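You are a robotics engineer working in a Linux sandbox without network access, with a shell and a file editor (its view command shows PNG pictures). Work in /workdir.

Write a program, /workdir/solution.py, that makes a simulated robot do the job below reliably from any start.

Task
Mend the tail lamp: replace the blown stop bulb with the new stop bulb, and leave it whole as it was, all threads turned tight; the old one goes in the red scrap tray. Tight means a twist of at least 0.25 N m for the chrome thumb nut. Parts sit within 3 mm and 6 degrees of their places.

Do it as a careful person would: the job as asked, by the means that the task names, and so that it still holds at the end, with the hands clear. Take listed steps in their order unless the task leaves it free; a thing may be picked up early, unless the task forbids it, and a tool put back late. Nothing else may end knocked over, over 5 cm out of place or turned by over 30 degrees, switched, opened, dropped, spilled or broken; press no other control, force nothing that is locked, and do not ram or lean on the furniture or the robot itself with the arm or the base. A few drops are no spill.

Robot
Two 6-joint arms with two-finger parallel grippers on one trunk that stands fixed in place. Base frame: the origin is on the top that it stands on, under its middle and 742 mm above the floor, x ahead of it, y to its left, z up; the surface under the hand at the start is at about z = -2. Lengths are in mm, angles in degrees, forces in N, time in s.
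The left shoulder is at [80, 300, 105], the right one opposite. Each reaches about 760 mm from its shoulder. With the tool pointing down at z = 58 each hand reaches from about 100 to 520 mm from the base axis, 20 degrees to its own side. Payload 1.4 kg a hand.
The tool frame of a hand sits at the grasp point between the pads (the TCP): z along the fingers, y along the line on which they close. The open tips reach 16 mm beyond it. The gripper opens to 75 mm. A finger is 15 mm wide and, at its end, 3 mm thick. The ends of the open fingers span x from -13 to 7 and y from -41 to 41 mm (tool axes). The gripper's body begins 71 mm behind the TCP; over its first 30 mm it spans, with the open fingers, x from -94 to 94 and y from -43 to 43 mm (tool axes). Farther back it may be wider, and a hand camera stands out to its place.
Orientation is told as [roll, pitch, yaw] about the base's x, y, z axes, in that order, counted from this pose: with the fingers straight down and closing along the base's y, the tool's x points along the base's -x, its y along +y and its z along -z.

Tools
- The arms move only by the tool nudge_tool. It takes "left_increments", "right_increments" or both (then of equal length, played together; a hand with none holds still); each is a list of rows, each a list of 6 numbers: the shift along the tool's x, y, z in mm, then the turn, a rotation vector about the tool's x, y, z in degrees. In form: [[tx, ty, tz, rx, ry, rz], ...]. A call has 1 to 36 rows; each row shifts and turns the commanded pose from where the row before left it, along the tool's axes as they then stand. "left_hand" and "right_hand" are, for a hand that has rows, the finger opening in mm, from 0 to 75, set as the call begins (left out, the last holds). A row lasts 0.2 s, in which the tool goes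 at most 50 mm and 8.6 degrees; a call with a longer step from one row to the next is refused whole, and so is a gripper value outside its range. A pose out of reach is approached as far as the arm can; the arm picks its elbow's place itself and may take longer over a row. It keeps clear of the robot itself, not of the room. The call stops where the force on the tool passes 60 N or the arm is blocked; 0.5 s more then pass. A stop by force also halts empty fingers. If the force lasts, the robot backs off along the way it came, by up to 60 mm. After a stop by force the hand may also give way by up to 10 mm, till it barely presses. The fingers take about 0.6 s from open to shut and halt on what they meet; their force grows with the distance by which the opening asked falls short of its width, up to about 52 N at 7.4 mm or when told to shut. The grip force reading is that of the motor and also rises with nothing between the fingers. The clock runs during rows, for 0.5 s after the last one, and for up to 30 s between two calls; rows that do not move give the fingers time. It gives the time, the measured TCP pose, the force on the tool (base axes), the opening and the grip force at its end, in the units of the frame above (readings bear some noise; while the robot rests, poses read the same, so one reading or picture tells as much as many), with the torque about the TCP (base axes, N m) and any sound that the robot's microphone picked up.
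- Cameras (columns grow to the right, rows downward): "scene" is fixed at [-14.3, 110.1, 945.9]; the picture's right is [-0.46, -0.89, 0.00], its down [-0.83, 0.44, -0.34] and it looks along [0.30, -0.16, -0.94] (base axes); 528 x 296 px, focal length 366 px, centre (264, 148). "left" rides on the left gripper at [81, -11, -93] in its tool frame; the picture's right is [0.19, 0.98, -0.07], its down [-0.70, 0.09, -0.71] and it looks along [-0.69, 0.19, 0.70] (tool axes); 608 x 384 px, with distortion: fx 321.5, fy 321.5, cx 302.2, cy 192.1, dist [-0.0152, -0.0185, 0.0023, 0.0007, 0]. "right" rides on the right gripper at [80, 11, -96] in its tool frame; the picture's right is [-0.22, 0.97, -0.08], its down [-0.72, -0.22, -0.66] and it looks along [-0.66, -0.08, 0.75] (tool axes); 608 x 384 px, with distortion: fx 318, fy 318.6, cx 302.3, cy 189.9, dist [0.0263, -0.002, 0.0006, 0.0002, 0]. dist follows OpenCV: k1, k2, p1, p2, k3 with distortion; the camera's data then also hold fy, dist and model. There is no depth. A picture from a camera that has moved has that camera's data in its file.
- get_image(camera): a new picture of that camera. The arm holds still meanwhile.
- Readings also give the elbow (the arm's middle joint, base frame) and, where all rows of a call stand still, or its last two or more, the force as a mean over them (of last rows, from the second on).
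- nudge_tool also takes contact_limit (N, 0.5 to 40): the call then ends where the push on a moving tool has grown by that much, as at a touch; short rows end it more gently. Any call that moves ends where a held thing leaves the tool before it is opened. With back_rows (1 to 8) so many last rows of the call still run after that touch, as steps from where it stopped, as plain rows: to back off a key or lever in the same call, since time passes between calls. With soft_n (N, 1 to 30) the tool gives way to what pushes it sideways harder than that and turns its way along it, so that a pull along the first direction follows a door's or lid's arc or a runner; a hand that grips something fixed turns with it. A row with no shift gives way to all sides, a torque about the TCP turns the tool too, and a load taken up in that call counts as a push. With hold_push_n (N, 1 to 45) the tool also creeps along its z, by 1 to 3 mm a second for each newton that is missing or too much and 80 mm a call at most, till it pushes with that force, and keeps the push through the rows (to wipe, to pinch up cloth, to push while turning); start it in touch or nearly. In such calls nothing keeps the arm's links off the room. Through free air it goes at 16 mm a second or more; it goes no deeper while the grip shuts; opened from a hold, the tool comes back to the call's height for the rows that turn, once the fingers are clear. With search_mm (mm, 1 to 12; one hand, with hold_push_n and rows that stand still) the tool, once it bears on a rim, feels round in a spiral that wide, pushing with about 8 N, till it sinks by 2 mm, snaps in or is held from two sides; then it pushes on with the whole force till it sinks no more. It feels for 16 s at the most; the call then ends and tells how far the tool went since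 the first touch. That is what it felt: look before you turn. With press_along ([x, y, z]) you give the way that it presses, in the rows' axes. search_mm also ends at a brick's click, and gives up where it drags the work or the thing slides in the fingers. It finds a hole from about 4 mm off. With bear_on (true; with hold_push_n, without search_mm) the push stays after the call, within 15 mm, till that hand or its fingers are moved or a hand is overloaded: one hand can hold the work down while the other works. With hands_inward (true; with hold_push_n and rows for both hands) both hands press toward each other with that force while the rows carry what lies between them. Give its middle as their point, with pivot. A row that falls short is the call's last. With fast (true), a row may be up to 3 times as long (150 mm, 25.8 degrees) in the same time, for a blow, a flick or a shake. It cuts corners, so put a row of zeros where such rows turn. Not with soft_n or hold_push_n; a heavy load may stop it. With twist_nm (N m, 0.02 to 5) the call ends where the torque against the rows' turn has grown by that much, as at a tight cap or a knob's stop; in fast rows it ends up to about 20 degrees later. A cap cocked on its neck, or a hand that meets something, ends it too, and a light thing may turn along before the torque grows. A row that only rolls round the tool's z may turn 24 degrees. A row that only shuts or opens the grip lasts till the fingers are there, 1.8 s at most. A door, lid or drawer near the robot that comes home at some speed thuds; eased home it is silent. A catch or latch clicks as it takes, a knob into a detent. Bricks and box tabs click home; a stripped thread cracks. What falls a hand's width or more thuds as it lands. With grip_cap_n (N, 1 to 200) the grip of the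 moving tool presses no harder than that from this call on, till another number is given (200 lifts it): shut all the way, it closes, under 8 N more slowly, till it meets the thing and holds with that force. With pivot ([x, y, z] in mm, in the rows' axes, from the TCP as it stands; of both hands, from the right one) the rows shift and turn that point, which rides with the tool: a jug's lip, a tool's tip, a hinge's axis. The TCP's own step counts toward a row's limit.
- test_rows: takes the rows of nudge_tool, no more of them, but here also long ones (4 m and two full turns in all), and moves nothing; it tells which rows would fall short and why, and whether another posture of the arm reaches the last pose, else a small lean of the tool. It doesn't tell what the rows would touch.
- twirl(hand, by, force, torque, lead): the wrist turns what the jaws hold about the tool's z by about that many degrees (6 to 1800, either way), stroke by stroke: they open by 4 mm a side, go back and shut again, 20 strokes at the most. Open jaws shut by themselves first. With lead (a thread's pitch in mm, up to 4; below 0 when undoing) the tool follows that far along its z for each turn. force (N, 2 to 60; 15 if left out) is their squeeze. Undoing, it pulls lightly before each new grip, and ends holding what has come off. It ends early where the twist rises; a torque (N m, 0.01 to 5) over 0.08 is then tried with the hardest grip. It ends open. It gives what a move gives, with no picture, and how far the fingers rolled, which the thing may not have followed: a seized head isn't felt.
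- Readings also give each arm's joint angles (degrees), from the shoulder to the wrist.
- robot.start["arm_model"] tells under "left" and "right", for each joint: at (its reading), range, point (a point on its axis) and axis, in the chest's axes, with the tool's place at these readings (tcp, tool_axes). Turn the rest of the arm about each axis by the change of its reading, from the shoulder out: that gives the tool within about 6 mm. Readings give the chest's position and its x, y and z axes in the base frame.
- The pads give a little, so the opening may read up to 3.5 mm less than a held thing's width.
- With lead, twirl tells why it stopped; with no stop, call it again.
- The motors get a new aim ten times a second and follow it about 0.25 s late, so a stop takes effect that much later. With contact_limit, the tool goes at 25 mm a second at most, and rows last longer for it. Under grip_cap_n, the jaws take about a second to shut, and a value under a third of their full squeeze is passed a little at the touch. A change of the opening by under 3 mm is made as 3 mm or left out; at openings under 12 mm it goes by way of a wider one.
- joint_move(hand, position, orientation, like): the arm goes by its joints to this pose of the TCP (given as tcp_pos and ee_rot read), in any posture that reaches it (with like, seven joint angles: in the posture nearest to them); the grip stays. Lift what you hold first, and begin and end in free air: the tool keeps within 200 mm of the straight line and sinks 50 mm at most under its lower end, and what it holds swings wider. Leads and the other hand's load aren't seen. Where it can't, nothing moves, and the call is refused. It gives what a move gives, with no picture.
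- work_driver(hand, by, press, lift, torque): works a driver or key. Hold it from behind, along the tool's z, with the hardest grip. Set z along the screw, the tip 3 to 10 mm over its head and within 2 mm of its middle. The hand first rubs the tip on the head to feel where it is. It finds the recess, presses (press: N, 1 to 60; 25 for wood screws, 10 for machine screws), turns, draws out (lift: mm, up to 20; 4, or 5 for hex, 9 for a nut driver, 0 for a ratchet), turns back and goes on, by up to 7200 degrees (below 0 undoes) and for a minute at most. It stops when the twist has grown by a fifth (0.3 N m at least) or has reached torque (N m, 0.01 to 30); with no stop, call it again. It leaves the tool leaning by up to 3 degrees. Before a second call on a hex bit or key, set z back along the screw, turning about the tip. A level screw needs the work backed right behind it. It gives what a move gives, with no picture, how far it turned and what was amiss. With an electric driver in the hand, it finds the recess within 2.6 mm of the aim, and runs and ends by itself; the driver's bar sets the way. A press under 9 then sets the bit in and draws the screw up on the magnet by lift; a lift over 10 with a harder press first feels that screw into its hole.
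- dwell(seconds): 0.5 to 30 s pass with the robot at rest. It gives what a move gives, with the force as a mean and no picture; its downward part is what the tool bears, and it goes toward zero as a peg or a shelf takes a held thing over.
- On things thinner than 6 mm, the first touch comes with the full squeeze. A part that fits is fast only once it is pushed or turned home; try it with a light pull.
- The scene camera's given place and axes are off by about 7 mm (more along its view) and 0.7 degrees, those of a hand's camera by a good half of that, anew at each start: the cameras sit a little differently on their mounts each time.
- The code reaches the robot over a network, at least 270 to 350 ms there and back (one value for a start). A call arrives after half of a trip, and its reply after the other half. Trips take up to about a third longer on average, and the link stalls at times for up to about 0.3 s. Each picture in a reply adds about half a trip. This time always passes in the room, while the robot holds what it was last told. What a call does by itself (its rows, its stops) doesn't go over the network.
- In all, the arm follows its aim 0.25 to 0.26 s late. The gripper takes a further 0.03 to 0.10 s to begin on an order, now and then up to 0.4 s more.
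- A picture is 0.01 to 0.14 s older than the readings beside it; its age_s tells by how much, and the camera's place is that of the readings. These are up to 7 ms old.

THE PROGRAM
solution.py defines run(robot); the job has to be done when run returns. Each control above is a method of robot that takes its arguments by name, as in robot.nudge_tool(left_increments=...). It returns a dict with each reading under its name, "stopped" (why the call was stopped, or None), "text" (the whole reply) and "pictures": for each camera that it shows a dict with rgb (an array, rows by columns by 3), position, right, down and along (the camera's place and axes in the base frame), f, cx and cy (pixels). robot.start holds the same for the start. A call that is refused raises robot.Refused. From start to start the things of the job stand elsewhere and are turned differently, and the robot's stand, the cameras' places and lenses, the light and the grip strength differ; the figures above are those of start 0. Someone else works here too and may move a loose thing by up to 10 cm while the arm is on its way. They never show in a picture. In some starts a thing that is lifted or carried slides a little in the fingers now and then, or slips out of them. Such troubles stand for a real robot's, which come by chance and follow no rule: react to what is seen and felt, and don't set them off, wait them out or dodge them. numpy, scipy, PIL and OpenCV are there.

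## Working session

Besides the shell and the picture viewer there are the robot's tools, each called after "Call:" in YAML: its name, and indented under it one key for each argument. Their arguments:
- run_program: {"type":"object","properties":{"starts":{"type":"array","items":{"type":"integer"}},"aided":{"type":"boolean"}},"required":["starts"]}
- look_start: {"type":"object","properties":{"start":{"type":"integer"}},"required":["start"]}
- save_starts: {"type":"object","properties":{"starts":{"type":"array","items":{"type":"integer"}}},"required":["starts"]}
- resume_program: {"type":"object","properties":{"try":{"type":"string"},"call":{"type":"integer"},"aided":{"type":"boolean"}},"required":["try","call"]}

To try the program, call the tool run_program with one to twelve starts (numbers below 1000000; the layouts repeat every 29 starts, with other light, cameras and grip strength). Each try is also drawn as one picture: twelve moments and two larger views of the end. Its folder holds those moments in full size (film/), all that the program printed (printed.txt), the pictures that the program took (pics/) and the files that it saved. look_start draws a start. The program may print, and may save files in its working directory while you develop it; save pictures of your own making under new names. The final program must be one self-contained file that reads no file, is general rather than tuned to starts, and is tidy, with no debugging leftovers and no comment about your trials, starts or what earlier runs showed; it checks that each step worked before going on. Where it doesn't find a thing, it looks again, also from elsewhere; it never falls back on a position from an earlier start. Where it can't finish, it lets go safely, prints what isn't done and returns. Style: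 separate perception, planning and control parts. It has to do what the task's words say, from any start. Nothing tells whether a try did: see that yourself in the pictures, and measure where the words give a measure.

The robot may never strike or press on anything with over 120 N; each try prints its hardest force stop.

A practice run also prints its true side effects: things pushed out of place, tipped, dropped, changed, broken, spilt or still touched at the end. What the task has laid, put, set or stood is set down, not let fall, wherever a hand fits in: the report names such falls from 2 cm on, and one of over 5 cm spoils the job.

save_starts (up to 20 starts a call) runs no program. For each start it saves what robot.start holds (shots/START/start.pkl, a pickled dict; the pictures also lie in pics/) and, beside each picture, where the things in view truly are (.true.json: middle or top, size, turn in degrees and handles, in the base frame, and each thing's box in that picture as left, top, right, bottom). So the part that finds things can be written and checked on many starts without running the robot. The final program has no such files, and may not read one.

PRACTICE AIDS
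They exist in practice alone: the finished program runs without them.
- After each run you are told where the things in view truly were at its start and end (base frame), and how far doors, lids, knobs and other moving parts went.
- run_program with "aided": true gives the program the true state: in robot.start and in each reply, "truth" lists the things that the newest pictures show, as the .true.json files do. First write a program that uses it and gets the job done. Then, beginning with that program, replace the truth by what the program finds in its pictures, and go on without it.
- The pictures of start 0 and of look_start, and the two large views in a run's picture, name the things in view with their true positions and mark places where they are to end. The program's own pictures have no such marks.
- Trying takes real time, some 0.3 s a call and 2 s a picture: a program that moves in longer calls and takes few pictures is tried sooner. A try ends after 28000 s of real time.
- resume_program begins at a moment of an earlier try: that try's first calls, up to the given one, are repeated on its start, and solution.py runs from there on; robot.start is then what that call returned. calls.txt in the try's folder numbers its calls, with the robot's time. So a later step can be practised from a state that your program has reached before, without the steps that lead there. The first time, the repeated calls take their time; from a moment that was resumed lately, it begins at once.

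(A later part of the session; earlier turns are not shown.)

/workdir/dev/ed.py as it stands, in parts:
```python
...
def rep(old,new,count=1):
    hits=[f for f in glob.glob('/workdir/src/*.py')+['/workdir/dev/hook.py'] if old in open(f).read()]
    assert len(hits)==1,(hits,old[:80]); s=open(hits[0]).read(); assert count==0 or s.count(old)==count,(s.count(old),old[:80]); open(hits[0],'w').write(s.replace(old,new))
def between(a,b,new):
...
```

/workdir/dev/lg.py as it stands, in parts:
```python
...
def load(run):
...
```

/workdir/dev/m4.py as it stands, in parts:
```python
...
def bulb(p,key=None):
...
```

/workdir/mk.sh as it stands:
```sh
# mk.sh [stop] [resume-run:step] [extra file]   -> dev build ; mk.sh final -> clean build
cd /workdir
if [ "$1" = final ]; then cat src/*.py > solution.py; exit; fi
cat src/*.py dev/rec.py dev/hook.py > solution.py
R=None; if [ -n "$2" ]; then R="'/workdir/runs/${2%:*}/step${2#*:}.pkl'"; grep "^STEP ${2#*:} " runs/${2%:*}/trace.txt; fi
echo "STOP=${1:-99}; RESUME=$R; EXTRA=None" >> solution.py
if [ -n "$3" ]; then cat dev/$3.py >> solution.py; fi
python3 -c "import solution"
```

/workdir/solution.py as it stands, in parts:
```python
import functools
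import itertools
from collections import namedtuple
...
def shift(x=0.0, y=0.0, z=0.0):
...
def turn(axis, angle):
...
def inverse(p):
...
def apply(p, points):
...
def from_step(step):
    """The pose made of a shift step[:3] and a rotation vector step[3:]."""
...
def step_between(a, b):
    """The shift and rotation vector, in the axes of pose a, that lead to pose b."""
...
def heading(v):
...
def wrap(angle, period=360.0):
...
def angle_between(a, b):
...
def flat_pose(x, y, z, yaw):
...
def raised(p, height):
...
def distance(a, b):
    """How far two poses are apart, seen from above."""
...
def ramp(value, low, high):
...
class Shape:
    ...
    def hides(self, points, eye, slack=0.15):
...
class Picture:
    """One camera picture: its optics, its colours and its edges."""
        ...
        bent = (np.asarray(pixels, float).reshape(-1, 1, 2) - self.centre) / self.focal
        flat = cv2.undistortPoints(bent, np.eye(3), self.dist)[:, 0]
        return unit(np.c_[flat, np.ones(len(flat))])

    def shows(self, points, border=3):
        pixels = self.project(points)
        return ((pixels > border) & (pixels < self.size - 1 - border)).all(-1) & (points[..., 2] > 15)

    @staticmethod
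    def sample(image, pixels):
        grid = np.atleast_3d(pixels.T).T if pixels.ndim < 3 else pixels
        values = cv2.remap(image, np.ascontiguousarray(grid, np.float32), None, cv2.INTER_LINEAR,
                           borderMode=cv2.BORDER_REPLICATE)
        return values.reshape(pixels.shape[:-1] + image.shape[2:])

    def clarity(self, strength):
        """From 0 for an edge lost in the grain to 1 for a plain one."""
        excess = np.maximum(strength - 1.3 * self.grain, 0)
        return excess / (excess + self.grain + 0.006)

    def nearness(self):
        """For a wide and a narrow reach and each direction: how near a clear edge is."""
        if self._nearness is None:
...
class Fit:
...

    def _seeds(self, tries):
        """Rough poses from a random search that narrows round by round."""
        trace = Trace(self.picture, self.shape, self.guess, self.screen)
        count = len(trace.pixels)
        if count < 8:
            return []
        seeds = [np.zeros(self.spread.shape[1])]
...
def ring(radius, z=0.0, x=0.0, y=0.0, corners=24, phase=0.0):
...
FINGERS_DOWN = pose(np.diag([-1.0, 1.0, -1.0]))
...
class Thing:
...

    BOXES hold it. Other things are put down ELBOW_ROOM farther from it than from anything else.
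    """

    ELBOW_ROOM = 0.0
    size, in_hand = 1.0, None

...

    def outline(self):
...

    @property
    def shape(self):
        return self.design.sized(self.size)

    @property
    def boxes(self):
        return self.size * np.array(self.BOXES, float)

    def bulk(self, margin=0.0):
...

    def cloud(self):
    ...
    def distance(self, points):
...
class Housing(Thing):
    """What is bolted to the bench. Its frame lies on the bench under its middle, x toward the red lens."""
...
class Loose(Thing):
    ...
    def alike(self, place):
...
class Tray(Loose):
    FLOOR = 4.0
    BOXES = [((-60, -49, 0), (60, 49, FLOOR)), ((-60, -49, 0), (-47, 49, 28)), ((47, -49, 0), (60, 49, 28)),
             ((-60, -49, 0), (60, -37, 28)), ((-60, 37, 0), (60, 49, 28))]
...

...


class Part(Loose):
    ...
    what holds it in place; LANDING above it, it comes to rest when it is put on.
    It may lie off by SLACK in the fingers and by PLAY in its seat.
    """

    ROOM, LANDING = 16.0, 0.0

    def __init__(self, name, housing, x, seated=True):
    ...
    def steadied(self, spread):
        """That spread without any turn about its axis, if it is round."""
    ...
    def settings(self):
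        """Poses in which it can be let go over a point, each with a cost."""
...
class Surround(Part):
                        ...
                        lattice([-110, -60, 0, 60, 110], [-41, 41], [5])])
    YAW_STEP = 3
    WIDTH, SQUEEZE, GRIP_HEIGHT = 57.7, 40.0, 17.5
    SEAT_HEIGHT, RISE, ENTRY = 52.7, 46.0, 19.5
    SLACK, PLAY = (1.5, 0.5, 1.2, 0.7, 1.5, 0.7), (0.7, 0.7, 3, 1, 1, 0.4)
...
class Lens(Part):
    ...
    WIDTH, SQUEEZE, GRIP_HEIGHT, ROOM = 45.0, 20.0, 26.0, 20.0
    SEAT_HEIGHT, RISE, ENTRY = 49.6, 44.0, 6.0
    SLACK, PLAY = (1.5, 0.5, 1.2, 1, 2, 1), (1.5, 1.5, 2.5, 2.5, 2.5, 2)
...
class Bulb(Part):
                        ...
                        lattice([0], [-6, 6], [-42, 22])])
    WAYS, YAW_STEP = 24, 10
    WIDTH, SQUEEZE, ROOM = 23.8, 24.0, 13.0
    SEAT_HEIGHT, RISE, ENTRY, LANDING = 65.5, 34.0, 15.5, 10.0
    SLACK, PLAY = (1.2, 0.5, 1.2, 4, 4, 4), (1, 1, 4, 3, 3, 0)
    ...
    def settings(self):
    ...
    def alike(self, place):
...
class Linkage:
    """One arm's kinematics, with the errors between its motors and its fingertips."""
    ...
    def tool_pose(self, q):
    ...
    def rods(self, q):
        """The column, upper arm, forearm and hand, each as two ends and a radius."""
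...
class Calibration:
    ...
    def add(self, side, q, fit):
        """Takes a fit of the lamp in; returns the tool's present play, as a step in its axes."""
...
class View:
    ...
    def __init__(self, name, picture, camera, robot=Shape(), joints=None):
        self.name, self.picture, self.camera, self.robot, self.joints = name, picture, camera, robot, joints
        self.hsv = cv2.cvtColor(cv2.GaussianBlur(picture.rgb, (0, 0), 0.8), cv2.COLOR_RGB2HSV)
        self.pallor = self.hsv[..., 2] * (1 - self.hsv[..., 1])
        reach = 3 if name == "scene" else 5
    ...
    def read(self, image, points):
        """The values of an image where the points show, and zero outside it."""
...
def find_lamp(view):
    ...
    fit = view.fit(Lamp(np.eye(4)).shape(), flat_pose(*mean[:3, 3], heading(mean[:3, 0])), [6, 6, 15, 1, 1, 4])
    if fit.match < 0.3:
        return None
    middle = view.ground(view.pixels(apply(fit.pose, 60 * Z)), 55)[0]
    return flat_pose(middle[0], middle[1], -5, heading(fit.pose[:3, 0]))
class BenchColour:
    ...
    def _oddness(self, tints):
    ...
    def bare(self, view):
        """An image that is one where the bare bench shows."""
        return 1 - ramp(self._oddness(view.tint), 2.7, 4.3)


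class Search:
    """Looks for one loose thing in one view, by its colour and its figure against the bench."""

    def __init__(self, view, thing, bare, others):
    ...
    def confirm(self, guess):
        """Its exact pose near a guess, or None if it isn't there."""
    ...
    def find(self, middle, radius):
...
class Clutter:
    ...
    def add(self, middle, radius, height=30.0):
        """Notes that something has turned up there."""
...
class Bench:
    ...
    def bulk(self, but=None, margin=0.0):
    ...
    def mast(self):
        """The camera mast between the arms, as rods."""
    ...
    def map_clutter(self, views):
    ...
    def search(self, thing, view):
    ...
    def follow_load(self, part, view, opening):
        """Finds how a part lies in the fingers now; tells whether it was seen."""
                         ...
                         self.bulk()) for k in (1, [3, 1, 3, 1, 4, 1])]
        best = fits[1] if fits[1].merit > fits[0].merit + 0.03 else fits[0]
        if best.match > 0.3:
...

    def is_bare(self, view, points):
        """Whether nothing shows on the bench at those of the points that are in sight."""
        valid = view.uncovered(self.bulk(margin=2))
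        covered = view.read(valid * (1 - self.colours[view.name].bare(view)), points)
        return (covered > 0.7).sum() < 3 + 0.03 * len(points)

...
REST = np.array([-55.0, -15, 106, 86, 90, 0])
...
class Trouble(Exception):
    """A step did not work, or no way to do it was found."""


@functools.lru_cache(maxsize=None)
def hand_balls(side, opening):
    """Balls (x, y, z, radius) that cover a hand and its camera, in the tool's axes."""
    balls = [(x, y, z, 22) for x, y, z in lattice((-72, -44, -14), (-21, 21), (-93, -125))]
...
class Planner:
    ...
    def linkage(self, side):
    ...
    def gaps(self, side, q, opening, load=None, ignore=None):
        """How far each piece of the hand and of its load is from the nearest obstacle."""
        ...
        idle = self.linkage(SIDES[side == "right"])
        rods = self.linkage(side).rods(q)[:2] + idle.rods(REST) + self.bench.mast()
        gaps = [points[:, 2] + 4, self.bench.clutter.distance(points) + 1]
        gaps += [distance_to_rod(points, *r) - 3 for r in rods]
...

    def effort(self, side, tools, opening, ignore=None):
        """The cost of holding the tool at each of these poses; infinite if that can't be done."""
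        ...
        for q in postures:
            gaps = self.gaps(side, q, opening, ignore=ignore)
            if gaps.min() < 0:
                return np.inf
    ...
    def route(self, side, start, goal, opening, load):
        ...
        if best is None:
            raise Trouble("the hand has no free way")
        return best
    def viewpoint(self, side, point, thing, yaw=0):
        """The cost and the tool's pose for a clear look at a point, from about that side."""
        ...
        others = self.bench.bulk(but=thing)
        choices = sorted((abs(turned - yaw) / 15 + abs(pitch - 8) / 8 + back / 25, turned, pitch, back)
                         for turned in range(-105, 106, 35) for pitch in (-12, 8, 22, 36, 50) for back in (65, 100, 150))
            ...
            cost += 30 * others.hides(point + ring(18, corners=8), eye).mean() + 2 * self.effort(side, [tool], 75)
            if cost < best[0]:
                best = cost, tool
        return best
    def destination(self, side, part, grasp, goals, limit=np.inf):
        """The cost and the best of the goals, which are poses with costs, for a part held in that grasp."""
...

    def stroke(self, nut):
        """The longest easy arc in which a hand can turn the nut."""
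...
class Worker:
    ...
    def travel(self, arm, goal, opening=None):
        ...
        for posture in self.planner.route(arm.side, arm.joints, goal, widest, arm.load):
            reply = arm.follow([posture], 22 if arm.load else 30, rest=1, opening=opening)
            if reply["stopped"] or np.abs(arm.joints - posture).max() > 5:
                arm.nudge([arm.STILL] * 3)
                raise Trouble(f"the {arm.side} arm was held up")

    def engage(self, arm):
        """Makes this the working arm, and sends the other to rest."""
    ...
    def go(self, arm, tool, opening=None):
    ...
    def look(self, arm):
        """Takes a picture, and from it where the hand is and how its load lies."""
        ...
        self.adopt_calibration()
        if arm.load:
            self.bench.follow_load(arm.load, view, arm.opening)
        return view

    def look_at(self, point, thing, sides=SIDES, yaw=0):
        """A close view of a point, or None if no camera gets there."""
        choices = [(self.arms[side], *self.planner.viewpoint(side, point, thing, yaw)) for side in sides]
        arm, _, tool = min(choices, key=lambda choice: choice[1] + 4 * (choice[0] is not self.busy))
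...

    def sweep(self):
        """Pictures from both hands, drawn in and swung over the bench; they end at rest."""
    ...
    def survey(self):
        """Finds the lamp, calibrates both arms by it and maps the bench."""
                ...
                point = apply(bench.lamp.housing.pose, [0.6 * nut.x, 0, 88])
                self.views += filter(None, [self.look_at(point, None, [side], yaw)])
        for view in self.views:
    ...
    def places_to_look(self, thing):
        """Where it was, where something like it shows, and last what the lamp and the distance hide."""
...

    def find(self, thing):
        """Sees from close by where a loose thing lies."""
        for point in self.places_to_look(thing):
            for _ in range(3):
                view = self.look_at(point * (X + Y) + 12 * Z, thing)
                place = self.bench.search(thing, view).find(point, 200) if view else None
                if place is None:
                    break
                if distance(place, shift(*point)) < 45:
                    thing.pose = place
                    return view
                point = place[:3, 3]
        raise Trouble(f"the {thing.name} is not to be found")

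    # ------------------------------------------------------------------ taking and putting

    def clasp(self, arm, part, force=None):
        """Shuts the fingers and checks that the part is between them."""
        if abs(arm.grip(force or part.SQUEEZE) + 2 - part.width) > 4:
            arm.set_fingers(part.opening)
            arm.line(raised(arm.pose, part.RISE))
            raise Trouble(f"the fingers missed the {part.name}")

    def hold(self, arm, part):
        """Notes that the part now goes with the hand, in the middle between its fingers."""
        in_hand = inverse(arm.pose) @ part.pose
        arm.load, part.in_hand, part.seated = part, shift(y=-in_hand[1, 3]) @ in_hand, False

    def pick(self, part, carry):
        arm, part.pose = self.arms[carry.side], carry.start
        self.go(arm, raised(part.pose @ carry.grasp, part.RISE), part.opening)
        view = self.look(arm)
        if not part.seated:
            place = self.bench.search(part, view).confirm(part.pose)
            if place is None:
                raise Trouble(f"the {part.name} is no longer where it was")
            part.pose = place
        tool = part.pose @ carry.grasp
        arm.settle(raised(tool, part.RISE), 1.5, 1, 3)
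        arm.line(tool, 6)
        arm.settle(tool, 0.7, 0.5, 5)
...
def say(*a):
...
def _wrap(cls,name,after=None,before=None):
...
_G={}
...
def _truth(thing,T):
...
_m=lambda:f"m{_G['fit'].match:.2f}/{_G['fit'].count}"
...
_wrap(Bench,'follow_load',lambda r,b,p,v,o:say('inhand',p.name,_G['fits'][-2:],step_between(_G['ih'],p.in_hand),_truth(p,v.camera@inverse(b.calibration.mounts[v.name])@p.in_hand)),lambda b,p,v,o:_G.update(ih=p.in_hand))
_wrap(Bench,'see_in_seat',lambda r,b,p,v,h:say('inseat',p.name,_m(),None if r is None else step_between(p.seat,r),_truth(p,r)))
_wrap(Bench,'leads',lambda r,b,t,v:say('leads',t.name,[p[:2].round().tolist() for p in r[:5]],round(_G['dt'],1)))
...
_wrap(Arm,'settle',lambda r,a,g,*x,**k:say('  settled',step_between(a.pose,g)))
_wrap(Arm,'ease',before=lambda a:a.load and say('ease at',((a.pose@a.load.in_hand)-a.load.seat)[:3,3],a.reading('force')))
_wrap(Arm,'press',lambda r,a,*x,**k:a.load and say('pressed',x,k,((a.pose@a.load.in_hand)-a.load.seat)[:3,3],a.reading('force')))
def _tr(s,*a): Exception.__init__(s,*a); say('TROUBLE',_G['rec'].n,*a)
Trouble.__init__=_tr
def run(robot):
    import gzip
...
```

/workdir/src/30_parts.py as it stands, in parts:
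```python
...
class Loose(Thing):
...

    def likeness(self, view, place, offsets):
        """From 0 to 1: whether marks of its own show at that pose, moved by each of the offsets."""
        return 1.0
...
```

```bash
cd /workdir && cp -r src old/src2 && cat > src/70_control.py <<'E'
# ======================================================================
# Control: the arms
# ======================================================================

class Link:
    """The calls to the robot, and its latest readings."""

    def __init__(self, robot):
        self.robot, self.readings = robot, dict(robot.start)

    def call(self, name, **arguments):
        try:
            reply = getattr(self.robot, name)(**arguments)
        except self.robot.Refused as refusal:
            raise Trouble(f"{name} was refused: {refusal}") from None
        self.readings.update(reply)
        return reply

    def picture(self, camera):
        return Picture(self.call("get_image", camera=camera)["pictures"][camera])


class Arm:
    """Moves one hand to true poses, through its calibrated linkage.

    aim holds the commanded joints. A joint sticks until its aim is BREAKAWAY ahead, and then jumps.
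    """

    STILL = [0.0] * 6
    BREAKAWAY = np.array([0.2, 0.65, 0.4, 0.36, 0.32, 0.42])
    SWING, SHOULDER, ELBOW, WRIST, _, ROLL = np.eye(6)

    def __init__(self, link, side):
        self.link, self.side = link, side
        self.nominal = self.linkage = Linkage(side)
        self.aim, self.play, self.load = self.joints, np.zeros(6), None

    def reading(self, name):
        return np.array(self.link.readings[f"{self.side}_{name}"], float)

    @property
    def read_pose(self):
        axes = Rotation.from_euler("xyz", self.reading("ee_rot"), degrees=True).as_matrix()
        return pose(axes, self.reading("tcp_pos")) @ FINGERS_DOWN

    @property
    def joints(self):
        return self.nominal.joints_for(self.read_pose)

    @property
    def pose(self):
        return self.pose_at(self.joints)

    @property
    def opening(self):
        return float(self.reading("gripper_width"))

    def pose_at(self, q):
        return self.linkage.tool_pose(q) @ from_step(self.play)

    def joints_for(self, tool):
        return self.linkage.joints_for(tool @ inverse(from_step(self.play)))

    # ------------------------------------------------------------------ in free air

    def nudge(self, rows, opening=None, bearing=False, **options):
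        """Plays rows. bearing tells that the hand may be held back by what it touches."""
        options[f"{self.side}_increments"] = [[round(float(v), 4) for v in row] for row in rows]
        if opening is not None:
            options[f"{self.side}_hand"] = float(np.clip(opening, 0, 75))
        reply = self.link.call("nudge_tool", **options)
        reply["cut short"] = bool(reply["stopped"]) or "out of reach" in reply["text"]
        lead = self.aim - self.joints
        if reply["cut short"] or not (bearing or np.abs(lead).max() > 5):
            self.aim = self.joints + lead.clip(-self.BREAKAWAY, self.BREAKAWAY)
        if self.load and self.opening < self.load.width / 2:
            raise Trouble(f"the {self.let_go().name} slipped out of the fingers")
        return reply

    def follow(self, path, stride=30.0, rest=0, **options):
        """Runs through the joint readings in path, at most stride mm a row."""
        rows, aims = [], [self.aim]
        for goal in path + path[-1:] * rest:
            for count in itertools.count(1):
                leg = np.linspace(aims[-1], goal, count + 1)
                poses = [self.nominal.tool_pose(q) for q in leg]
                steps = np.array([step_between(a, b) for a, b in zip(poses, poses[1:])])
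                if (np.linalg.norm(steps.reshape(-1, 2, 3), axis=2) <= [stride, min(8.0, stride)]).all():
                    break
            rows, aims = rows + list(steps), aims + list(leg[1:])
        for first in range(0, len(rows), 36):
            self.aim = aims[min(first + 36, len(rows))]
            reply = self.nudge(rows[first:first + 36], **options)
            if reply["cut short"]:
                break
        return reply

    def trace(self, poses, stride=10.0, **options):
        """Leads the tool through poses, each joint ahead by what its friction holds back."""
        path, last, lead = [], self.joints, (self.aim - self.joints).clip(-self.BREAKAWAY, self.BREAKAWAY)
        for tool in poses:
            q = self.joints_for(tool)
            lead = np.clip(lead + 3 * (q - last), -0.7 * self.BREAKAWAY, 0.7 * self.BREAKAWAY)
            path.append(q + lead)
            last = q
        return self.follow(path, stride, **options)

    def line(self, goal, stride=10.0, **options):
        """Moves the tool straight to a pose."""
        start = self.pose
        step = step_between(start, goal)
        count = 1 + int(max(np.linalg.norm(step[:3]) / min(12, 3 * stride), np.linalg.norm(step[3:]) / 7))
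        return self.trace([start @ from_step(step * k / count) for k in range(1, count + 1)], stride, **options)

    def creep(self, change, **options):
        """Turns some joints a little, through their friction; the others stay stuck."""
        way, lead = np.sign(change), self.aim - self.joints
        wanted = self.joints + change + way * np.maximum(way * lead, 0.55 * self.BREAKAWAY)
        self.follow([np.where(way, wanted, self.aim)], 2.5, rest=1, **options)

    def settle(self, goal, within=1.0, tries=4):
        """Brings the tool to rest within so many millimetres and degrees of a pose."""
        for _ in range(tries):
            if np.linalg.norm(step_between(self.pose, goal).reshape(2, 3), axis=1).max() < within:
                break
            error = self.joints_for(goal) - self.joints
            self.creep(error * (np.abs(error) > 0.3 * self.BREAKAWAY))

    def dip(self, goal, depth):
        """Lines the load up just above a pose, and dips it that far beyond with the shoulder alone."""
        part = self.load
        outward = turn(Z, -heading(goal[:3, 3] - self.linkage.foot[:3, 3]))

        def miss(q):
            """How far its tip has to go outward, sideways and up, and its ends round."""
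            place = self.pose_at(q) @ part.in_hand
            twist = np.radians(wrap(heading(goal[:3, 0]) - heading(place[:3, 0])))
            return np.r_[apply(outward, apply(goal, part.tip) - apply(place, part.tip)), twist * part.SPAN]

        def cure(q, error, chosen, outward_joint=self.WRIST):
            joints = np.array([outward_joint, self.SWING, self.SHOULDER, self.ROLL])[chosen]
            slopes = np.array([miss(q) - miss(q + 0.1 * joint) for joint in joints]).T * 10
            return np.linalg.solve(slopes[chosen], error[chosen]) @ joints

        for tries in range(16):
            q = self.joints
            gap, error = -miss(q)[2], miss(q + cure(q, miss(q), [2]))
            amiss = np.abs(error) > part.PRECISION * (1 + tries / 10)
            if not amiss.any():
                break
            error[2], amiss[2] = 3.5 - gap, True
            change = cure(q, 0.7 * error, amiss, self.WRIST if tries % 6 < 4 else self.ELBOW)
            self.creep(change * (1 - self.SHOULDER) if 2.2 < gap < 6 else change)
        self.creep(cure(self.joints, miss(self.joints) - depth, [2]), bearing=True)

    # ------------------------------------------------------------------ in touch

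    def ease(self):
        """Takes back the push with which the hand bears on something."""
        self.follow([self.joints], 4)

    def feel_round(self):
        """Slides the load round on what it rests on until it sinks in, then eases off."""
        down, idle = self.pose[:3, :3].T @ -Z, self.reading("force")[2]
        self.nudge([self.STILL] * 5, hold_push_n=6.0, search_mm=4.0, press_along=down.tolist())
        for _ in range(4):
            push = self.reading("force")[2] - idle
            if push < 3:
                break
            self.nudge([np.r_[-down * push / 3, 0, 0, 0]] * 3 + [self.STILL])
        self.aim = self.joints

    def bear_down(self, force):
        """Pushes straight down until a sound is heard or that force is reached, then eases off."""
        start, aim, depth = self.pose, self.aim, 0.0
        for _ in range(8):
            depth += np.clip(force - self.reading("force")[2], 4, 16)
            reply = self.trace([raised(start, -depth)], 4, bearing=True, rest=2)
            if reply["cut short"] or reply.get("heard") or self.reading("force")[2] > force:
                break
        self.follow([aim], 6, rest=1, bearing=True)

    def tug(self):
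        """Pulls lightly upward. Tells whether what the fingers hold came along; if not, eases off."""
        start, aim = self.pose, self.aim
        self.line(raised(start, 8), 4, bearing=True, rest=1)
        if self.pose[2, 3] > start[2, 3] + 4:
            return True
        self.follow([aim], 8, bearing=True)
        return False

    # ------------------------------------------------------------------ fingers

    def set_fingers(self, opening):
        self.nudge([self.STILL], opening)

    def grip(self, force):
        self.nudge([self.STILL] * 4, 0.0, bearing=True, grip_cap_n=float(force))
        return self.opening

    def take_up(self, part):
        """Notes that the part now goes with the hand, in the middle between its fingers."""
        in_hand = inverse(self.pose) @ part.pose
        self.load, part.in_hand, part.seated = part, shift(y=-in_hand[1, 3]) @ in_hand, False

    def let_go(self):
        part, self.load = self.load, None
        part.pose, part.in_hand = self.pose @ part.in_hand, None
        return part


E
cd dev && python3 - <<'E'
from ed import *
# parts
rep('''    It may lie off by SLACK in the fingers and by PLAY in its seat.
    """

    ROOM, LANDING = 16.0, 0.0
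''','''    It may lie off by SLACK in the fingers and by PLAY in its seat. To go in, its tip and its
    ends, SPAN from the tip, have to be lined up to within PRECISION.
    """

    ROOM, LANDING, SPAN, PRECISION = 16.0, 0.0, 0.0, 0.35
    tip = np.zeros(3)
''')
rep("SEAT_HEIGHT, RISE, ENTRY = 52.7, 46.0, 19.5","SEAT_HEIGHT, RISE, ENTRY, SPAN = 52.7, 46.0, 19.5, Housing.STUD_X")
rep("SEAT_HEIGHT, RISE, ENTRY = 49.6, 44.0, 6.0","SEAT_HEIGHT, RISE, ENTRY, SPAN, PRECISION = 49.6, 44.0, 6.0, 36.0, 0.5")
rep("SEAT_HEIGHT, RISE, ENTRY, LANDING = 65.5, 34.0, 15.5, 10.0","SEAT_HEIGHT, RISE, ENTRY, LANDING, PRECISION = 65.5, 34.0, 16.8, 4.5, 0.45")
rep('''    def likeness(self, view, place, offsets):
        """Its brass cap''','''    @property
    def tip(self):
        return -self.LENGTH * self.size * Z

    def likeness(self, view, place, offsets):
        """Its brass cap''')
rep('''    BOXES hold it. Other things are put down ELBOW_ROOM farther from it than from anything else.
    """

    ELBOW_ROOM = 0.0''','''    BOXES hold it. Other things are put down ELBOW_ROOM farther from it than from anything else,
    and it is looked at from STANDOFF farther away.
    """

    ELBOW_ROOM, STANDOFF = 0.0, 0.0''')
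rep("    FLOOR = 4.0\n","    FLOOR, STANDOFF = 4.0, 45.0\n")
rep("    YAW_STEP = 3\n","    YAW_STEP, STANDOFF = 3, 30.0\n")
# fit
rep('''    def _seeds(self, tries):''','''    @property
    def sure(self):
        return self.merit > 0.37

    def _seeds(self, tries):''')
rep('''            if fit.match < 0.3:
                return None
            guess''','''            if not fit.sure:
                return None
            guess''')
rep('''        return 1 - ramp(self._oddness(view.tint), 2.7, 4.3)
''','''        return 1 - ramp(self._oddness(view.tint), 2.7, 4.3)

    def covered(self, view):
        """An image that is true where something shows that is no mere shadow."""
        return self._oddness(view.tint) > 7
''')
between('''        best = fits[1] if fits[1].merit''','''

''' if 0 else '''    def is_bare''','''        best = fits[1] if fits[1].merit > fits[0].merit + 0.06 else fits[0]
        if best.sure:
            part.in_hand = inverse(tool) @ best.pose
        return best.sure

    def height_in_seat(self, part, view, expected):
        """How far above its seat a part is seen, square over it; None if it isn't seen so."""
        spread = part.steadied(np.diag(part.PLAY))
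        fit = view.fit(part.shape, raised(part.seat, expected), spread, self.bulk(but=part))
        offset = step_between(part.seat, fit.pose)
        square = np.linalg.norm(offset[:2]) < 2.8 and np.linalg.norm(offset[3:]) < 5
        return offset[2] if fit.sure and square else None

''')
rep('''        covered = view.read(valid * (1 - self.colours[view.name].bare(view)), points)
        return (covered > 0.7).sum() < 3 + 0.03 * len(points)''','''        covered = view.read(valid * self.colours[view.name].covered(view), points)
        return (covered > 0.7).sum() < 3 + 0.01 * len(points)''')
# planner
rep('''    """A step did not work, or no way to do it was found."""
''','''    """A step did not work, or no way to do it was found."""


class NoWay(Trouble):
    """A hand can't get to where it should."""
''')
rep('raise Trouble("the hand has no free way")','raise NoWay("the hand has no free way")')
rep('''        rods = self.linkage(side).rods(q)[:2] + idle.rods(REST) + self.bench.mast()
''','''        rods = self.linkage(side).rods(q)[:2] + self.bench.mast() + [(a, b, r + 20) for a, b, r in idle.rods(REST)]
''')
rep('''    def effort(self, side, tools, opening, ignore=None):''','''    def effort(self, side, tools, opening, ignore=None, margin=0.0):''')
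rep('''            gaps = self.gaps(side, q, opening, ignore=ignore)
''','''            gaps = self.gaps(side, q, opening, ignore=ignore) - margin
''')
between('''        choices = sorted((abs(turned - yaw)''','''            if cost < best[0]:
                best = cost, tool''','''        ways = itertools.product(range(-105, 106, 35), (-12, 8, 22, 36, 50), (65, 100, 150))
        choices = sorted((abs(turned - yaw) / 15 + abs(pitch - 8) / 8 + back / 25, turned, pitch, back + thing.STANDOFF)
                         for turned, pitch, back in ways)
        best = np.inf, None
        for cost, turned, pitch, back in choices:
            if cost >= best[0]:
                break
            tool = flat_pose(*point, outward) @ turn(Y, -pitch) @ turn(Z, turned) @ FINGERS_DOWN
            tool = tool @ shift(0.5 * back - 5, 0, -back)
            eye = apply(tool, self.bench.calibration.mounts[side][:3, 3])
            cost += 30 * others.hides(point + ring(18, corners=8), eye).mean()
            cost += 2 * self.effort(side, [tool], 75, margin=12)
''')
rep("self.look_at(point, None, [side], yaw)","self.look_at(point, bench.lamp.housing, [side], yaw)")
# worker
between('''            reply = arm.follow([posture]''','''    def engage''','''            arm.follow([posture], 22 if arm.load else 30, rest=1, opening=opening)
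            if np.abs(arm.joints - posture).max() > 5:
                arm.ease()
                raise NoWay(f"the {arm.side} arm was held up")

''')
between('''        choices = [(self.arms[side], *self.planner.viewpoint''','''    def sweep''','''        arms = [arm for arm in self.arms.values() if arm.load] or [self.arms[side] for side in sides]
        choices = [(arm, *self.planner.viewpoint(arm.side, point, thing, yaw)) for arm in arms]
        for arm, _, tool in sorted(choices, key=lambda choice: choice[1] + 4 * (choice[0] is not self.busy)):
            if tool is not None:
                with contextlib.suppress(NoWay):
                    self.go(arm, tool, None if arm.load else 75)
                    return self.look(arm)
        return None

''')
rep("import functools\n","import contextlib\nimport functools\n")
rep('''        if arm.load:
            self.bench.follow_load(arm.load, view, arm.opening)
        return view
''','''        view.shows_load = bool(arm.load) and self.bench.follow_load(arm.load, view, arm.opening)
        return view
''')
rep('''joints
        self.hsv =''','''joints
        self.shows_load = False
        self.hsv =''')
between('''    def find(self, thing):
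        """Sees from close by''',None,'''    def find(self, thing):
        """Sees from close by where a loose thing lies."""
        for point in self.places_to_look(thing):
            for _ in range(3):
                view = self.look_at(point * (X + Y) + 12 * Z, thing)
                place = self.bench.search(thing, view).find(point, 200) if view else None
                if place is None:
                    break
                if distance(place, shift(*point)) < 45:
                    thing.pose = place
                    return view
                point = place[:3, 3]
        raise Trouble(f"the {thing.name} is not to be found")

    def check_seat(self, part, lowest, highest):
        """Sees that a part lies square over its seat between these heights, if need be from other sides too."""
        middle = (lowest + highest) / 2
        part.pose, part.seated = raised(part.seat, middle), False
        for yaw in (None, 0, 70):
            view = self.look(self.busy) if yaw is None else self.look_at(part.pose[:3, 3], part, yaw=yaw)
            height = self.bench.height_in_seat(part, view, middle) if view else None
            if height is not None and lowest - 2.3 < height < highest + 2.3:
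                part.pose, part.seated = raised(part.seat, np.clip(height, lowest, highest)), True
                return
        raise Trouble(f"the {part.name} does not sit right")

    # ------------------------------------------------------------------ taking and putting

    def descend(self, arm, tool, rise):
        """Brings the open fingers straight down to a pose, unless they meet something."""
        arm.settle(raised(tool, rise), 1.5, 3)
        for _ in range(2):
            arm.line(tool, 6, contact_limit=10)
            if arm.pose[2, 3] < tool[2, 3] + 6:
                return
        arm.line(raised(tool, rise))
        raise Trouble("something is in the fingers' way")

    def clasp(self, arm, part, force=None):
        """Shuts the fingers and checks that the part is between them."""
        if abs(arm.grip(force or part.SQUEEZE) + 2 - part.width) > 4:
            arm.set_fingers(part.opening)
            arm.line(raised(arm.pose, part.RISE))
            raise Trouble(f"the fingers missed the {part.name}")

    def pick(self, part, carry, force=None):
        arm, part.pose = self.arms[carry.side], carry.start
        self.go(arm, raised(part.pose @ carry.grasp, part.RISE), part.opening)
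        view = self.look(arm)
        if not part.seated:
            place = self.bench.search(part, view).confirm(part.pose)
            if place is None:
                raise Trouble(f"the {part.name} is no longer where it was")
            part.pose = place
        tool = part.pose @ carry.grasp
        self.descend(arm, tool, part.RISE)
        arm.settle(tool)
        self.clasp(arm, part, force)
        arm.take_up(part)
        return arm

    def lift(self, arm):
        """Draws the load straight up, pulling harder while it sticks."""
        start, part = arm.pose, arm.load
        for height in (0.5 * part.RISE, part.RISE, part.RISE + 12, part.RISE + 24):
            arm.trace([raised(start, height)], 4, bearing=True, rest=1)
            if arm.pose[2, 3] - start[2, 3] > height - 6:
                arm.line(raised(start, part.RISE), 6)
                return
        arm.ease()
        self.release(arm)
        raise Trouble(f"the {part.name} does not come loose")

    def release(self, arm):
        part = arm.let_go()
        arm.set_fingers(part.opening)
        arm.line(raised(arm.pose, part.RISE), 8, rest=1)

    def lower(self, arm, goal):
        """Sets the load down by feel."""
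        tool = goal @ inverse(arm.load.in_hand)
        arm.line(raised(tool, 10))
        arm.settle(raised(tool, 10), 2, 2)
        for _ in range(3):
            arm.line(raised(tool, -10), 2, contact_limit=4)
            if arm.pose[2, 3] < tool[2, 3] + 3:
                break

    def hover(self, arm, goals):
        """Takes the load over the best of the goals; returns that goal and a view from there."""
        part = arm.load
        for _ in range(8):
            _, goal = self.planner.destination(arm.side, part, inverse(part.in_hand), goals)
            if goal is None:
                break
            with contextlib.suppress(NoWay):
                self.go(arm, raised(goal, part.RISE) @ inverse(part.in_hand))
                return goal, self.look(arm)
            goals = [choice for choice in goals if np.linalg.norm(step_between(choice[0], goal)) > 28]
        raise Trouble(f"the {part.name} can't be brought to its place as it is held")

    def put_by(self, arm, spots):
        """Sets the load down on one of the spots that is bare, and sees that it lies there."""
        part = arm.load
        for _ in range(4):
            goal, view = self.hover(arm, spots)
            footprint = apply(goal, part.cloud())[:, None] * (X + Y) + ring(8, corners=4)
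            if self.bench.is_bare(view, footprint.reshape(-1, 3)):
                break
            self.bench.clutter.add(goal[:3, 3], 20, 15)
            spots = [spot for spot in spots if distance(spot[0], goal) > 60]
        else:
            raise Trouble(f"there is no room for the {part.name}")
        self.lower(arm, goal)
        self.release(arm)
        place = self.bench.search(part, self.look(arm)).confirm(goal)
        if place is None:
            self.find(part)
        else:
            part.pose = place

    def fetch(self, part, goals, seating=False):
        """Takes a part so that it can be brought to one of the goals, laying it anew first if need be."""
        if not part.seated:
            self.find(part)
        for _ in range(4):
            carry = self.planner.carry(part, goals, seating)
            arm = self.pick(part, carry)
            self.lift(arm)
            self.look(arm)
            if carry.goals is goals:
                return arm
            self.put_by(arm, carry.goals)
        raise Trouble(f"the {part.name} can't be brought to its place")

    def try_seat(self, arm, way_round, aside):
        """Lowers the load into its seat, aiming that far aside; tells whether it went in."""
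        part = arm.load
        entry, landing = part.ENTRY * part.size, part.LANDING * part.size

        def goal(above):
            return shift(*aside) @ raised(part.seat @ way_round, above)

        def height():
            return (arm.pose @ part.in_hand - part.seat)[2, 3]

        arm.line(goal(entry + 4.5) @ inverse(part.in_hand), 4, rest=1)
        if not self.look(arm).shows_load:
            raise Trouble(f"the {part.name} does not show in the fingers")
        arm.settle(goal(entry + 4) @ inverse(part.in_hand), 1.5)
        arm.dip(goal(entry), 6)
        if height() > entry - 2.5 and arm.pose[2, 2] < -0.85 and part.SLIDES:
            arm.ease()
            arm.feel_round()
        if height() < entry - 2.5:
            place = arm.pose @ part.in_hand
            below = flat_pose(*place[:2, 3], part.seat[2, 3] + landing - 5, heading(place[:3, 0]))
            arm.line(below @ inverse(part.in_hand), 1.5, bearing=True, rest=2)
            if height() > landing + 2.2:
                twists = [below @ turn(Z, angle) @ inverse(part.in_hand) for angle in (2.5, -2.5, 0)]
                arm.trace(twists, 0.4, bearing=True, rest=2)
        arm.ease()
        return height() < landing + 2.2

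    def seat(self, part):
        """Fetches a part, lowers it into its seat and sees that it lies there."""
        goals = [(place, 0.0) for place in part.alike(part.seat)]
        arm = self.fetch(part, goals, seating=True)
        goal, _ = self.hover(arm, goals)
        way_round = pose((inverse(part.seat) @ goal)[:3, :3])
        clear = raised(part.seat @ way_round, part.RISE)
        arm.settle(clear @ inverse(part.in_hand))
        asides = np.vstack([np.zeros((2, 3)), ring(4 * part.PRECISION, corners=5)])
        if not any(self.try_seat(arm, way_round, aside) for aside in asides):
            arm.line(clear @ inverse(part.in_hand), 4)
            raise Trouble(f"the {part.name} does not go into its seat")
        self.release(arm)
        self.check_seat(part, 0.5 * part.LANDING, part.LANDING)


''')
rep('''    ROOM, LANDING, SPAN, PRECISION = 16.0, 0.0, 0.0, 0.35
''','''    ROOM, LANDING, SPAN, PRECISION, SLIDES = 16.0, 0.0, 0.0, 0.35, True
''')
rep('''have to be lined up to within PRECISION.
''','''have to be lined up to within PRECISION; if it SLIDES, it can feel its way.
''')
rep("    WAYS, YAW_STEP = 24, 10\n","    WAYS, YAW_STEP, SLIDES = 24, 10, False\n")
# hooks
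rep("""_wrap(Bench,'see_in_seat',lambda r,b,p,v,h:say('inseat',p.name,_m(),None if r is None else step_between(p.seat,r),_truth(p,r)))""","""_wrap(Bench,'height_in_seat',lambda r,b,p,v,h:say('inseat',p.name,v.picture.n,_m(),'NO' if r is None else '',step_between(p.seat,_G['fit'].pose),_truth(p,_G['fit'].pose)))""")
rep("""_wrap(Arm,'press',lambda r,a,*x,**k:a.load and say('pressed',x,k,((a.pose@a.load.in_hand)-a.load.seat)[:3,3],a.reading('force')))""","""_rel=lambda a:np.r_[apply(a.pose@a.load.in_hand,a.load.tip)-apply(a.load.seat,a.load.tip),angle_between((a.pose@a.load.in_hand)[:3,2],Z),wrap(heading((a.pose@a.load.in_hand)[:3,0])-heading(a.load.seat[:3,0]),180)*(a.load.SPAN>0)]
for _n in ('feel_round','bear_down','dip'): _wrap(Arm,_n,lambda r,a,*x,_n=_n,**k:say(_n,_G['rec'].n-_G['n0'],'calls',_rel(a),a.reading('force')),lambda *x,**k:_G.update(n0=_G['rec'].n))
_wrap(Arm,'tug',lambda r,a:say('  tug',r))""")
rep("say('ease at',((a.pose@a.load.in_hand)-a.load.seat)[:3,3],","say('ease at',_rel(a),")
E
cat > ../src/80_job.py <<'E'
# ======================================================================
# The job
# ======================================================================

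class Repair(Worker):
    SNUG, TIGHT = 0.2, 0.35
    FIRM_GRIP, HARDEST_GRIP = 40, 200
    ATTEMPTS = 5

    # ------------------------------------------------------------------ turning nuts

    def come_to_nut(self, stroke, yaw):
        nut, arm = stroke.nut, self.arms[stroke.side]
        self.go(arm, stroke.tool(yaw, nut.RISE), nut.opening)
        known = nut.pose[2, 3] - nut.seat[2, 3]
        seen = self.bench.height_in_seat(nut, self.look(arm), known)
        height = known if seen is None else np.clip(seen, 0, nut.LANDING)
        self.descend(arm, stroke.tool(yaw, height), nut.RISE - height)
        return arm, height

    def grip_nut(self, stroke, yaw, height, force=None):
        arm, nut = self.arms[stroke.side], stroke.nut
        nut.pose = raised(nut.seat, height)
        arm.settle(stroke.tool(yaw, height), 1.5, 3)
        self.clasp(arm, nut, force)

    def wind_back(self, stroke, yaws, height):
        arm = self.arms[stroke.side]
        arm.set_fingers(stroke.nut.opening)
        arm.trace([stroke.tool(yaw, height) for yaw in yaws], 30)

    def unscrew(self, nut):
        """Turns a nut until a light pull lifts it; ends holding it."""
        stroke = self.planner.stroke(nut)
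        yaws, share = stroke.yaws, np.ptp(stroke.yaws) / 360
        arm, height = self.come_to_nut(stroke, yaws[0])
        for _ in range(int(12 / share)):
            self.grip_nut(stroke, yaws[0], height, self.HARDEST_GRIP if height < 1.5 else None)
            height = min(height + share * nut.PITCH, nut.LANDING)
            arm.trace([stroke.tool(yaw, height) for yaw in yaws[1:]], 30, bearing=True, rest=1)
            if height > nut.LANDING - 1.8 and arm.tug():
                nut.pose = arm.pose @ inverse(stroke.grasp)
                arm.take_up(nut)
                arm.line(stroke.tool(yaws[-1], nut.RISE), 5, rest=1)
                self.look(arm)
                return arm
            self.wind_back(stroke, yaws[-2::-1], height)
        arm.line(stroke.tool(yaws[0], nut.RISE))
        raise Trouble(f"the {nut.name} does not come off")

    def turn_down(self, stroke, height, twist, yaws, stride, push=0.0, force=None):
        """One clockwise stroke; tells whether the nut withstood it with that twist."""
        arm = self.arms[stroke.side]
        self.grip_nut(stroke, yaws[0], height, force)
        reply = arm.trace([stroke.tool(yaw, height - push) for yaw in yaws[1:]], stride, bearing=True, twist_nm=twist)
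        reached = np.argmin([angle_between(stroke.tool(yaw, 0)[:3, 1], arm.pose[:3, 1]) for yaw in yaws])
        if push and not reply["stopped"]:
            arm.ease()
        self.wind_back(stroke, yaws[reached::-1], height)
        return bool(reply["stopped"])

    def screw_down(self, nut):
        """Turns a nut until it withstands the full twist, and sees that it is down on its seat."""
        stroke = self.planner.stroke(nut)
        yaws, share = stroke.yaws[::-1], np.ptp(stroke.yaws) / 360
        arm, height = self.come_to_nut(stroke, yaws[0])
        for _ in range(int(12 / share)):
            tight = (self.turn_down(stroke, height, self.SNUG, yaws, 30, push=4.0 * (height > nut.LANDING - 1.5))
                     and self.turn_down(stroke, height, self.TIGHT, yaws[:10], 2.5, force=self.HARDEST_GRIP))
            if tight:
                break
            height = max(height - share * nut.PITCH, 0)
        arm.line(stroke.tool(yaws[0], nut.RISE), rest=1)
        self.check_seat(nut, 0, 0)
        if not tight:
            raise Trouble(f"the {nut.name} does not get tight")

    # ------------------------------------------------------------------ steps

    def take_stock(self):
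        self.survey()
        for thing in (self.bench.tray, self.bench.lamp.new_bulb):
            self.views.append(self.find(thing))
        self.bench.map_clutter(self.views)

    def spots_for(self, part):
        """Places to put a part by that leave room for the surround and for the work on the socket."""
        lamp, reserved = self.bench.lamp, []
        if lamp.surround.seated and part is not lamp.surround:
            spots = self.planner.spots(lamp.surround, lamp.surround.seat)
            carry = self.planner.carry(lamp.surround, spots, False)
            _, spot = self.planner.destination(carry.side, lamp.surround, carry.grasp, spots)
            reserved = apply(spot, lamp.surround.cloud())
        if part is lamp.lens:
            reserved = apply(part.seat, np.vstack([ring(radius) for radius in (60, 90, 120)]))
        return self.planner.spots(part, part.seat, reserved)

    def take_off(self, part):
        if not part.seated:
            self.find(part)
        if part.seated:
            spots = self.spots_for(part)
            self.put_by(self.unscrew(part) if isinstance(part, Nut) else self.fetch(part, spots), spots)

    def scrap(self, bulb):
        tray = self.bench.tray
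        arm = self.fetch(bulb, self.planner.places_in(tray, bulb))
        self.find(tray)
        goal, _ = self.hover(arm, self.planner.places_in(tray, bulb))
        self.lower(arm, goal)
        self.release(arm)
        self.find(tray)

    def press_home(self, bulb):
        """Pushes a bulb down, harder each time, until it withstands a light pull."""
        arm = self.pick(bulb, self.planner.carry(bulb, [(place, 0.0) for place in bulb.alike(bulb.seat)], True),
                        self.FIRM_GRIP)
        start = arm.pose
        for force in (34, 41, 48):
            arm.bear_down(force)
            loose = arm.tug()
            if not loose:
                break
            arm.line(start, 3, bearing=True)
        self.release(arm)
        self.check_seat(bulb, 0, bulb.LANDING if loose else 0)
        if loose:
            raise Trouble(f"the {bulb.name} does not hold in its socket")

    def put_on(self, part):
        if not part.seated:
            self.seat(part)
        if isinstance(part, Bulb):
            self.press_home(part)
        elif isinstance(part, Nut):
            self.screw_down(part)

    def steps(self):
        yield "find the lamp, the tray and the new bulb", self.take_stock
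        lamp = self.bench.lamp
        covers = [lamp.lens, lamp.surround] + lamp.nuts
        plan = [("take off", self.take_off, part) for part in covers[::-1]]
        plan += [("scrap", self.scrap, lamp.old_bulb), ("put in", self.put_on, lamp.new_bulb)]
        plan += [("put back", self.put_on, part) for part in covers]
        for verb, action, part in plan:
            yield f"{verb} the {part.name}", functools.partial(action, part)
        yield "draw the hands back", functools.partial(self.engage, None)

    def recover(self):
        arm = self.busy
        if arm and arm.load:
            self.put_by(arm, self.planner.spots(arm.load, arm.pose))

    def attempt(self, action):
        for tries_left in reversed(range(self.ATTEMPTS)):
            try:
                self.recover()
                return action()
            except Trouble:
                if not tries_left:
                    raise

    def run(self):
        for name, action in self.steps():
            try:
                self.attempt(action)
            except Trouble as trouble:
                print(f"Not done: {name}, and what follows it ({trouble}).")
                return


def run(robot):
    Repair(robot).run()
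E
python3 - <<'E'
import sys; sys.path.insert(0,'/workdir/dev')
from ed import *
rep('''    def stroke(self, nut):''','''    @staticmethod
    def places_in(tray, part):
        """Poses with costs in which the part can be let go in the middle of the tray."""
        return [(flat_pose(*tray.pose[:2, 3], tray.FLOOR, yaw) @ shift(8) @ setting, cost)
                for setting, cost in part.settings() for yaw in range(0, 360, 20)]

    def stroke(self, nut):''')
rep("def _tr(s,*a): Exception.__init__(s,*a); say('TROUBLE',_G['rec'].n,*a)","""def _tr(s,*a):
    Exception.__init__(s,*a); say('TROUBLE',_G['rec'].n,*a)
    if 'not to be found' in a[0] or _G['rec'].n>1500: raise SystemError('dev stop')""")
E
cd /workdir; sh mk.sh; python3 -m pyflakes solution.py 2>&1 | head
```

```text
python3.13: No module named pyflakes
```

```bash
cd /workdir && (setsid nohup sh -c 'for i in $(seq 1 60); do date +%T; free -m | sed -n 2p; ps -eo rss,pcpu,args --sort=-rss | head -5 | cut -c1-80; sleep 60; done' > /tmp/mon.txt 2>&1 &) ; df -h /workdir | tail -1; du -sh runs
```

```text
/dev/vda        252G  2.1G   80G   3% /
526M	runs
```

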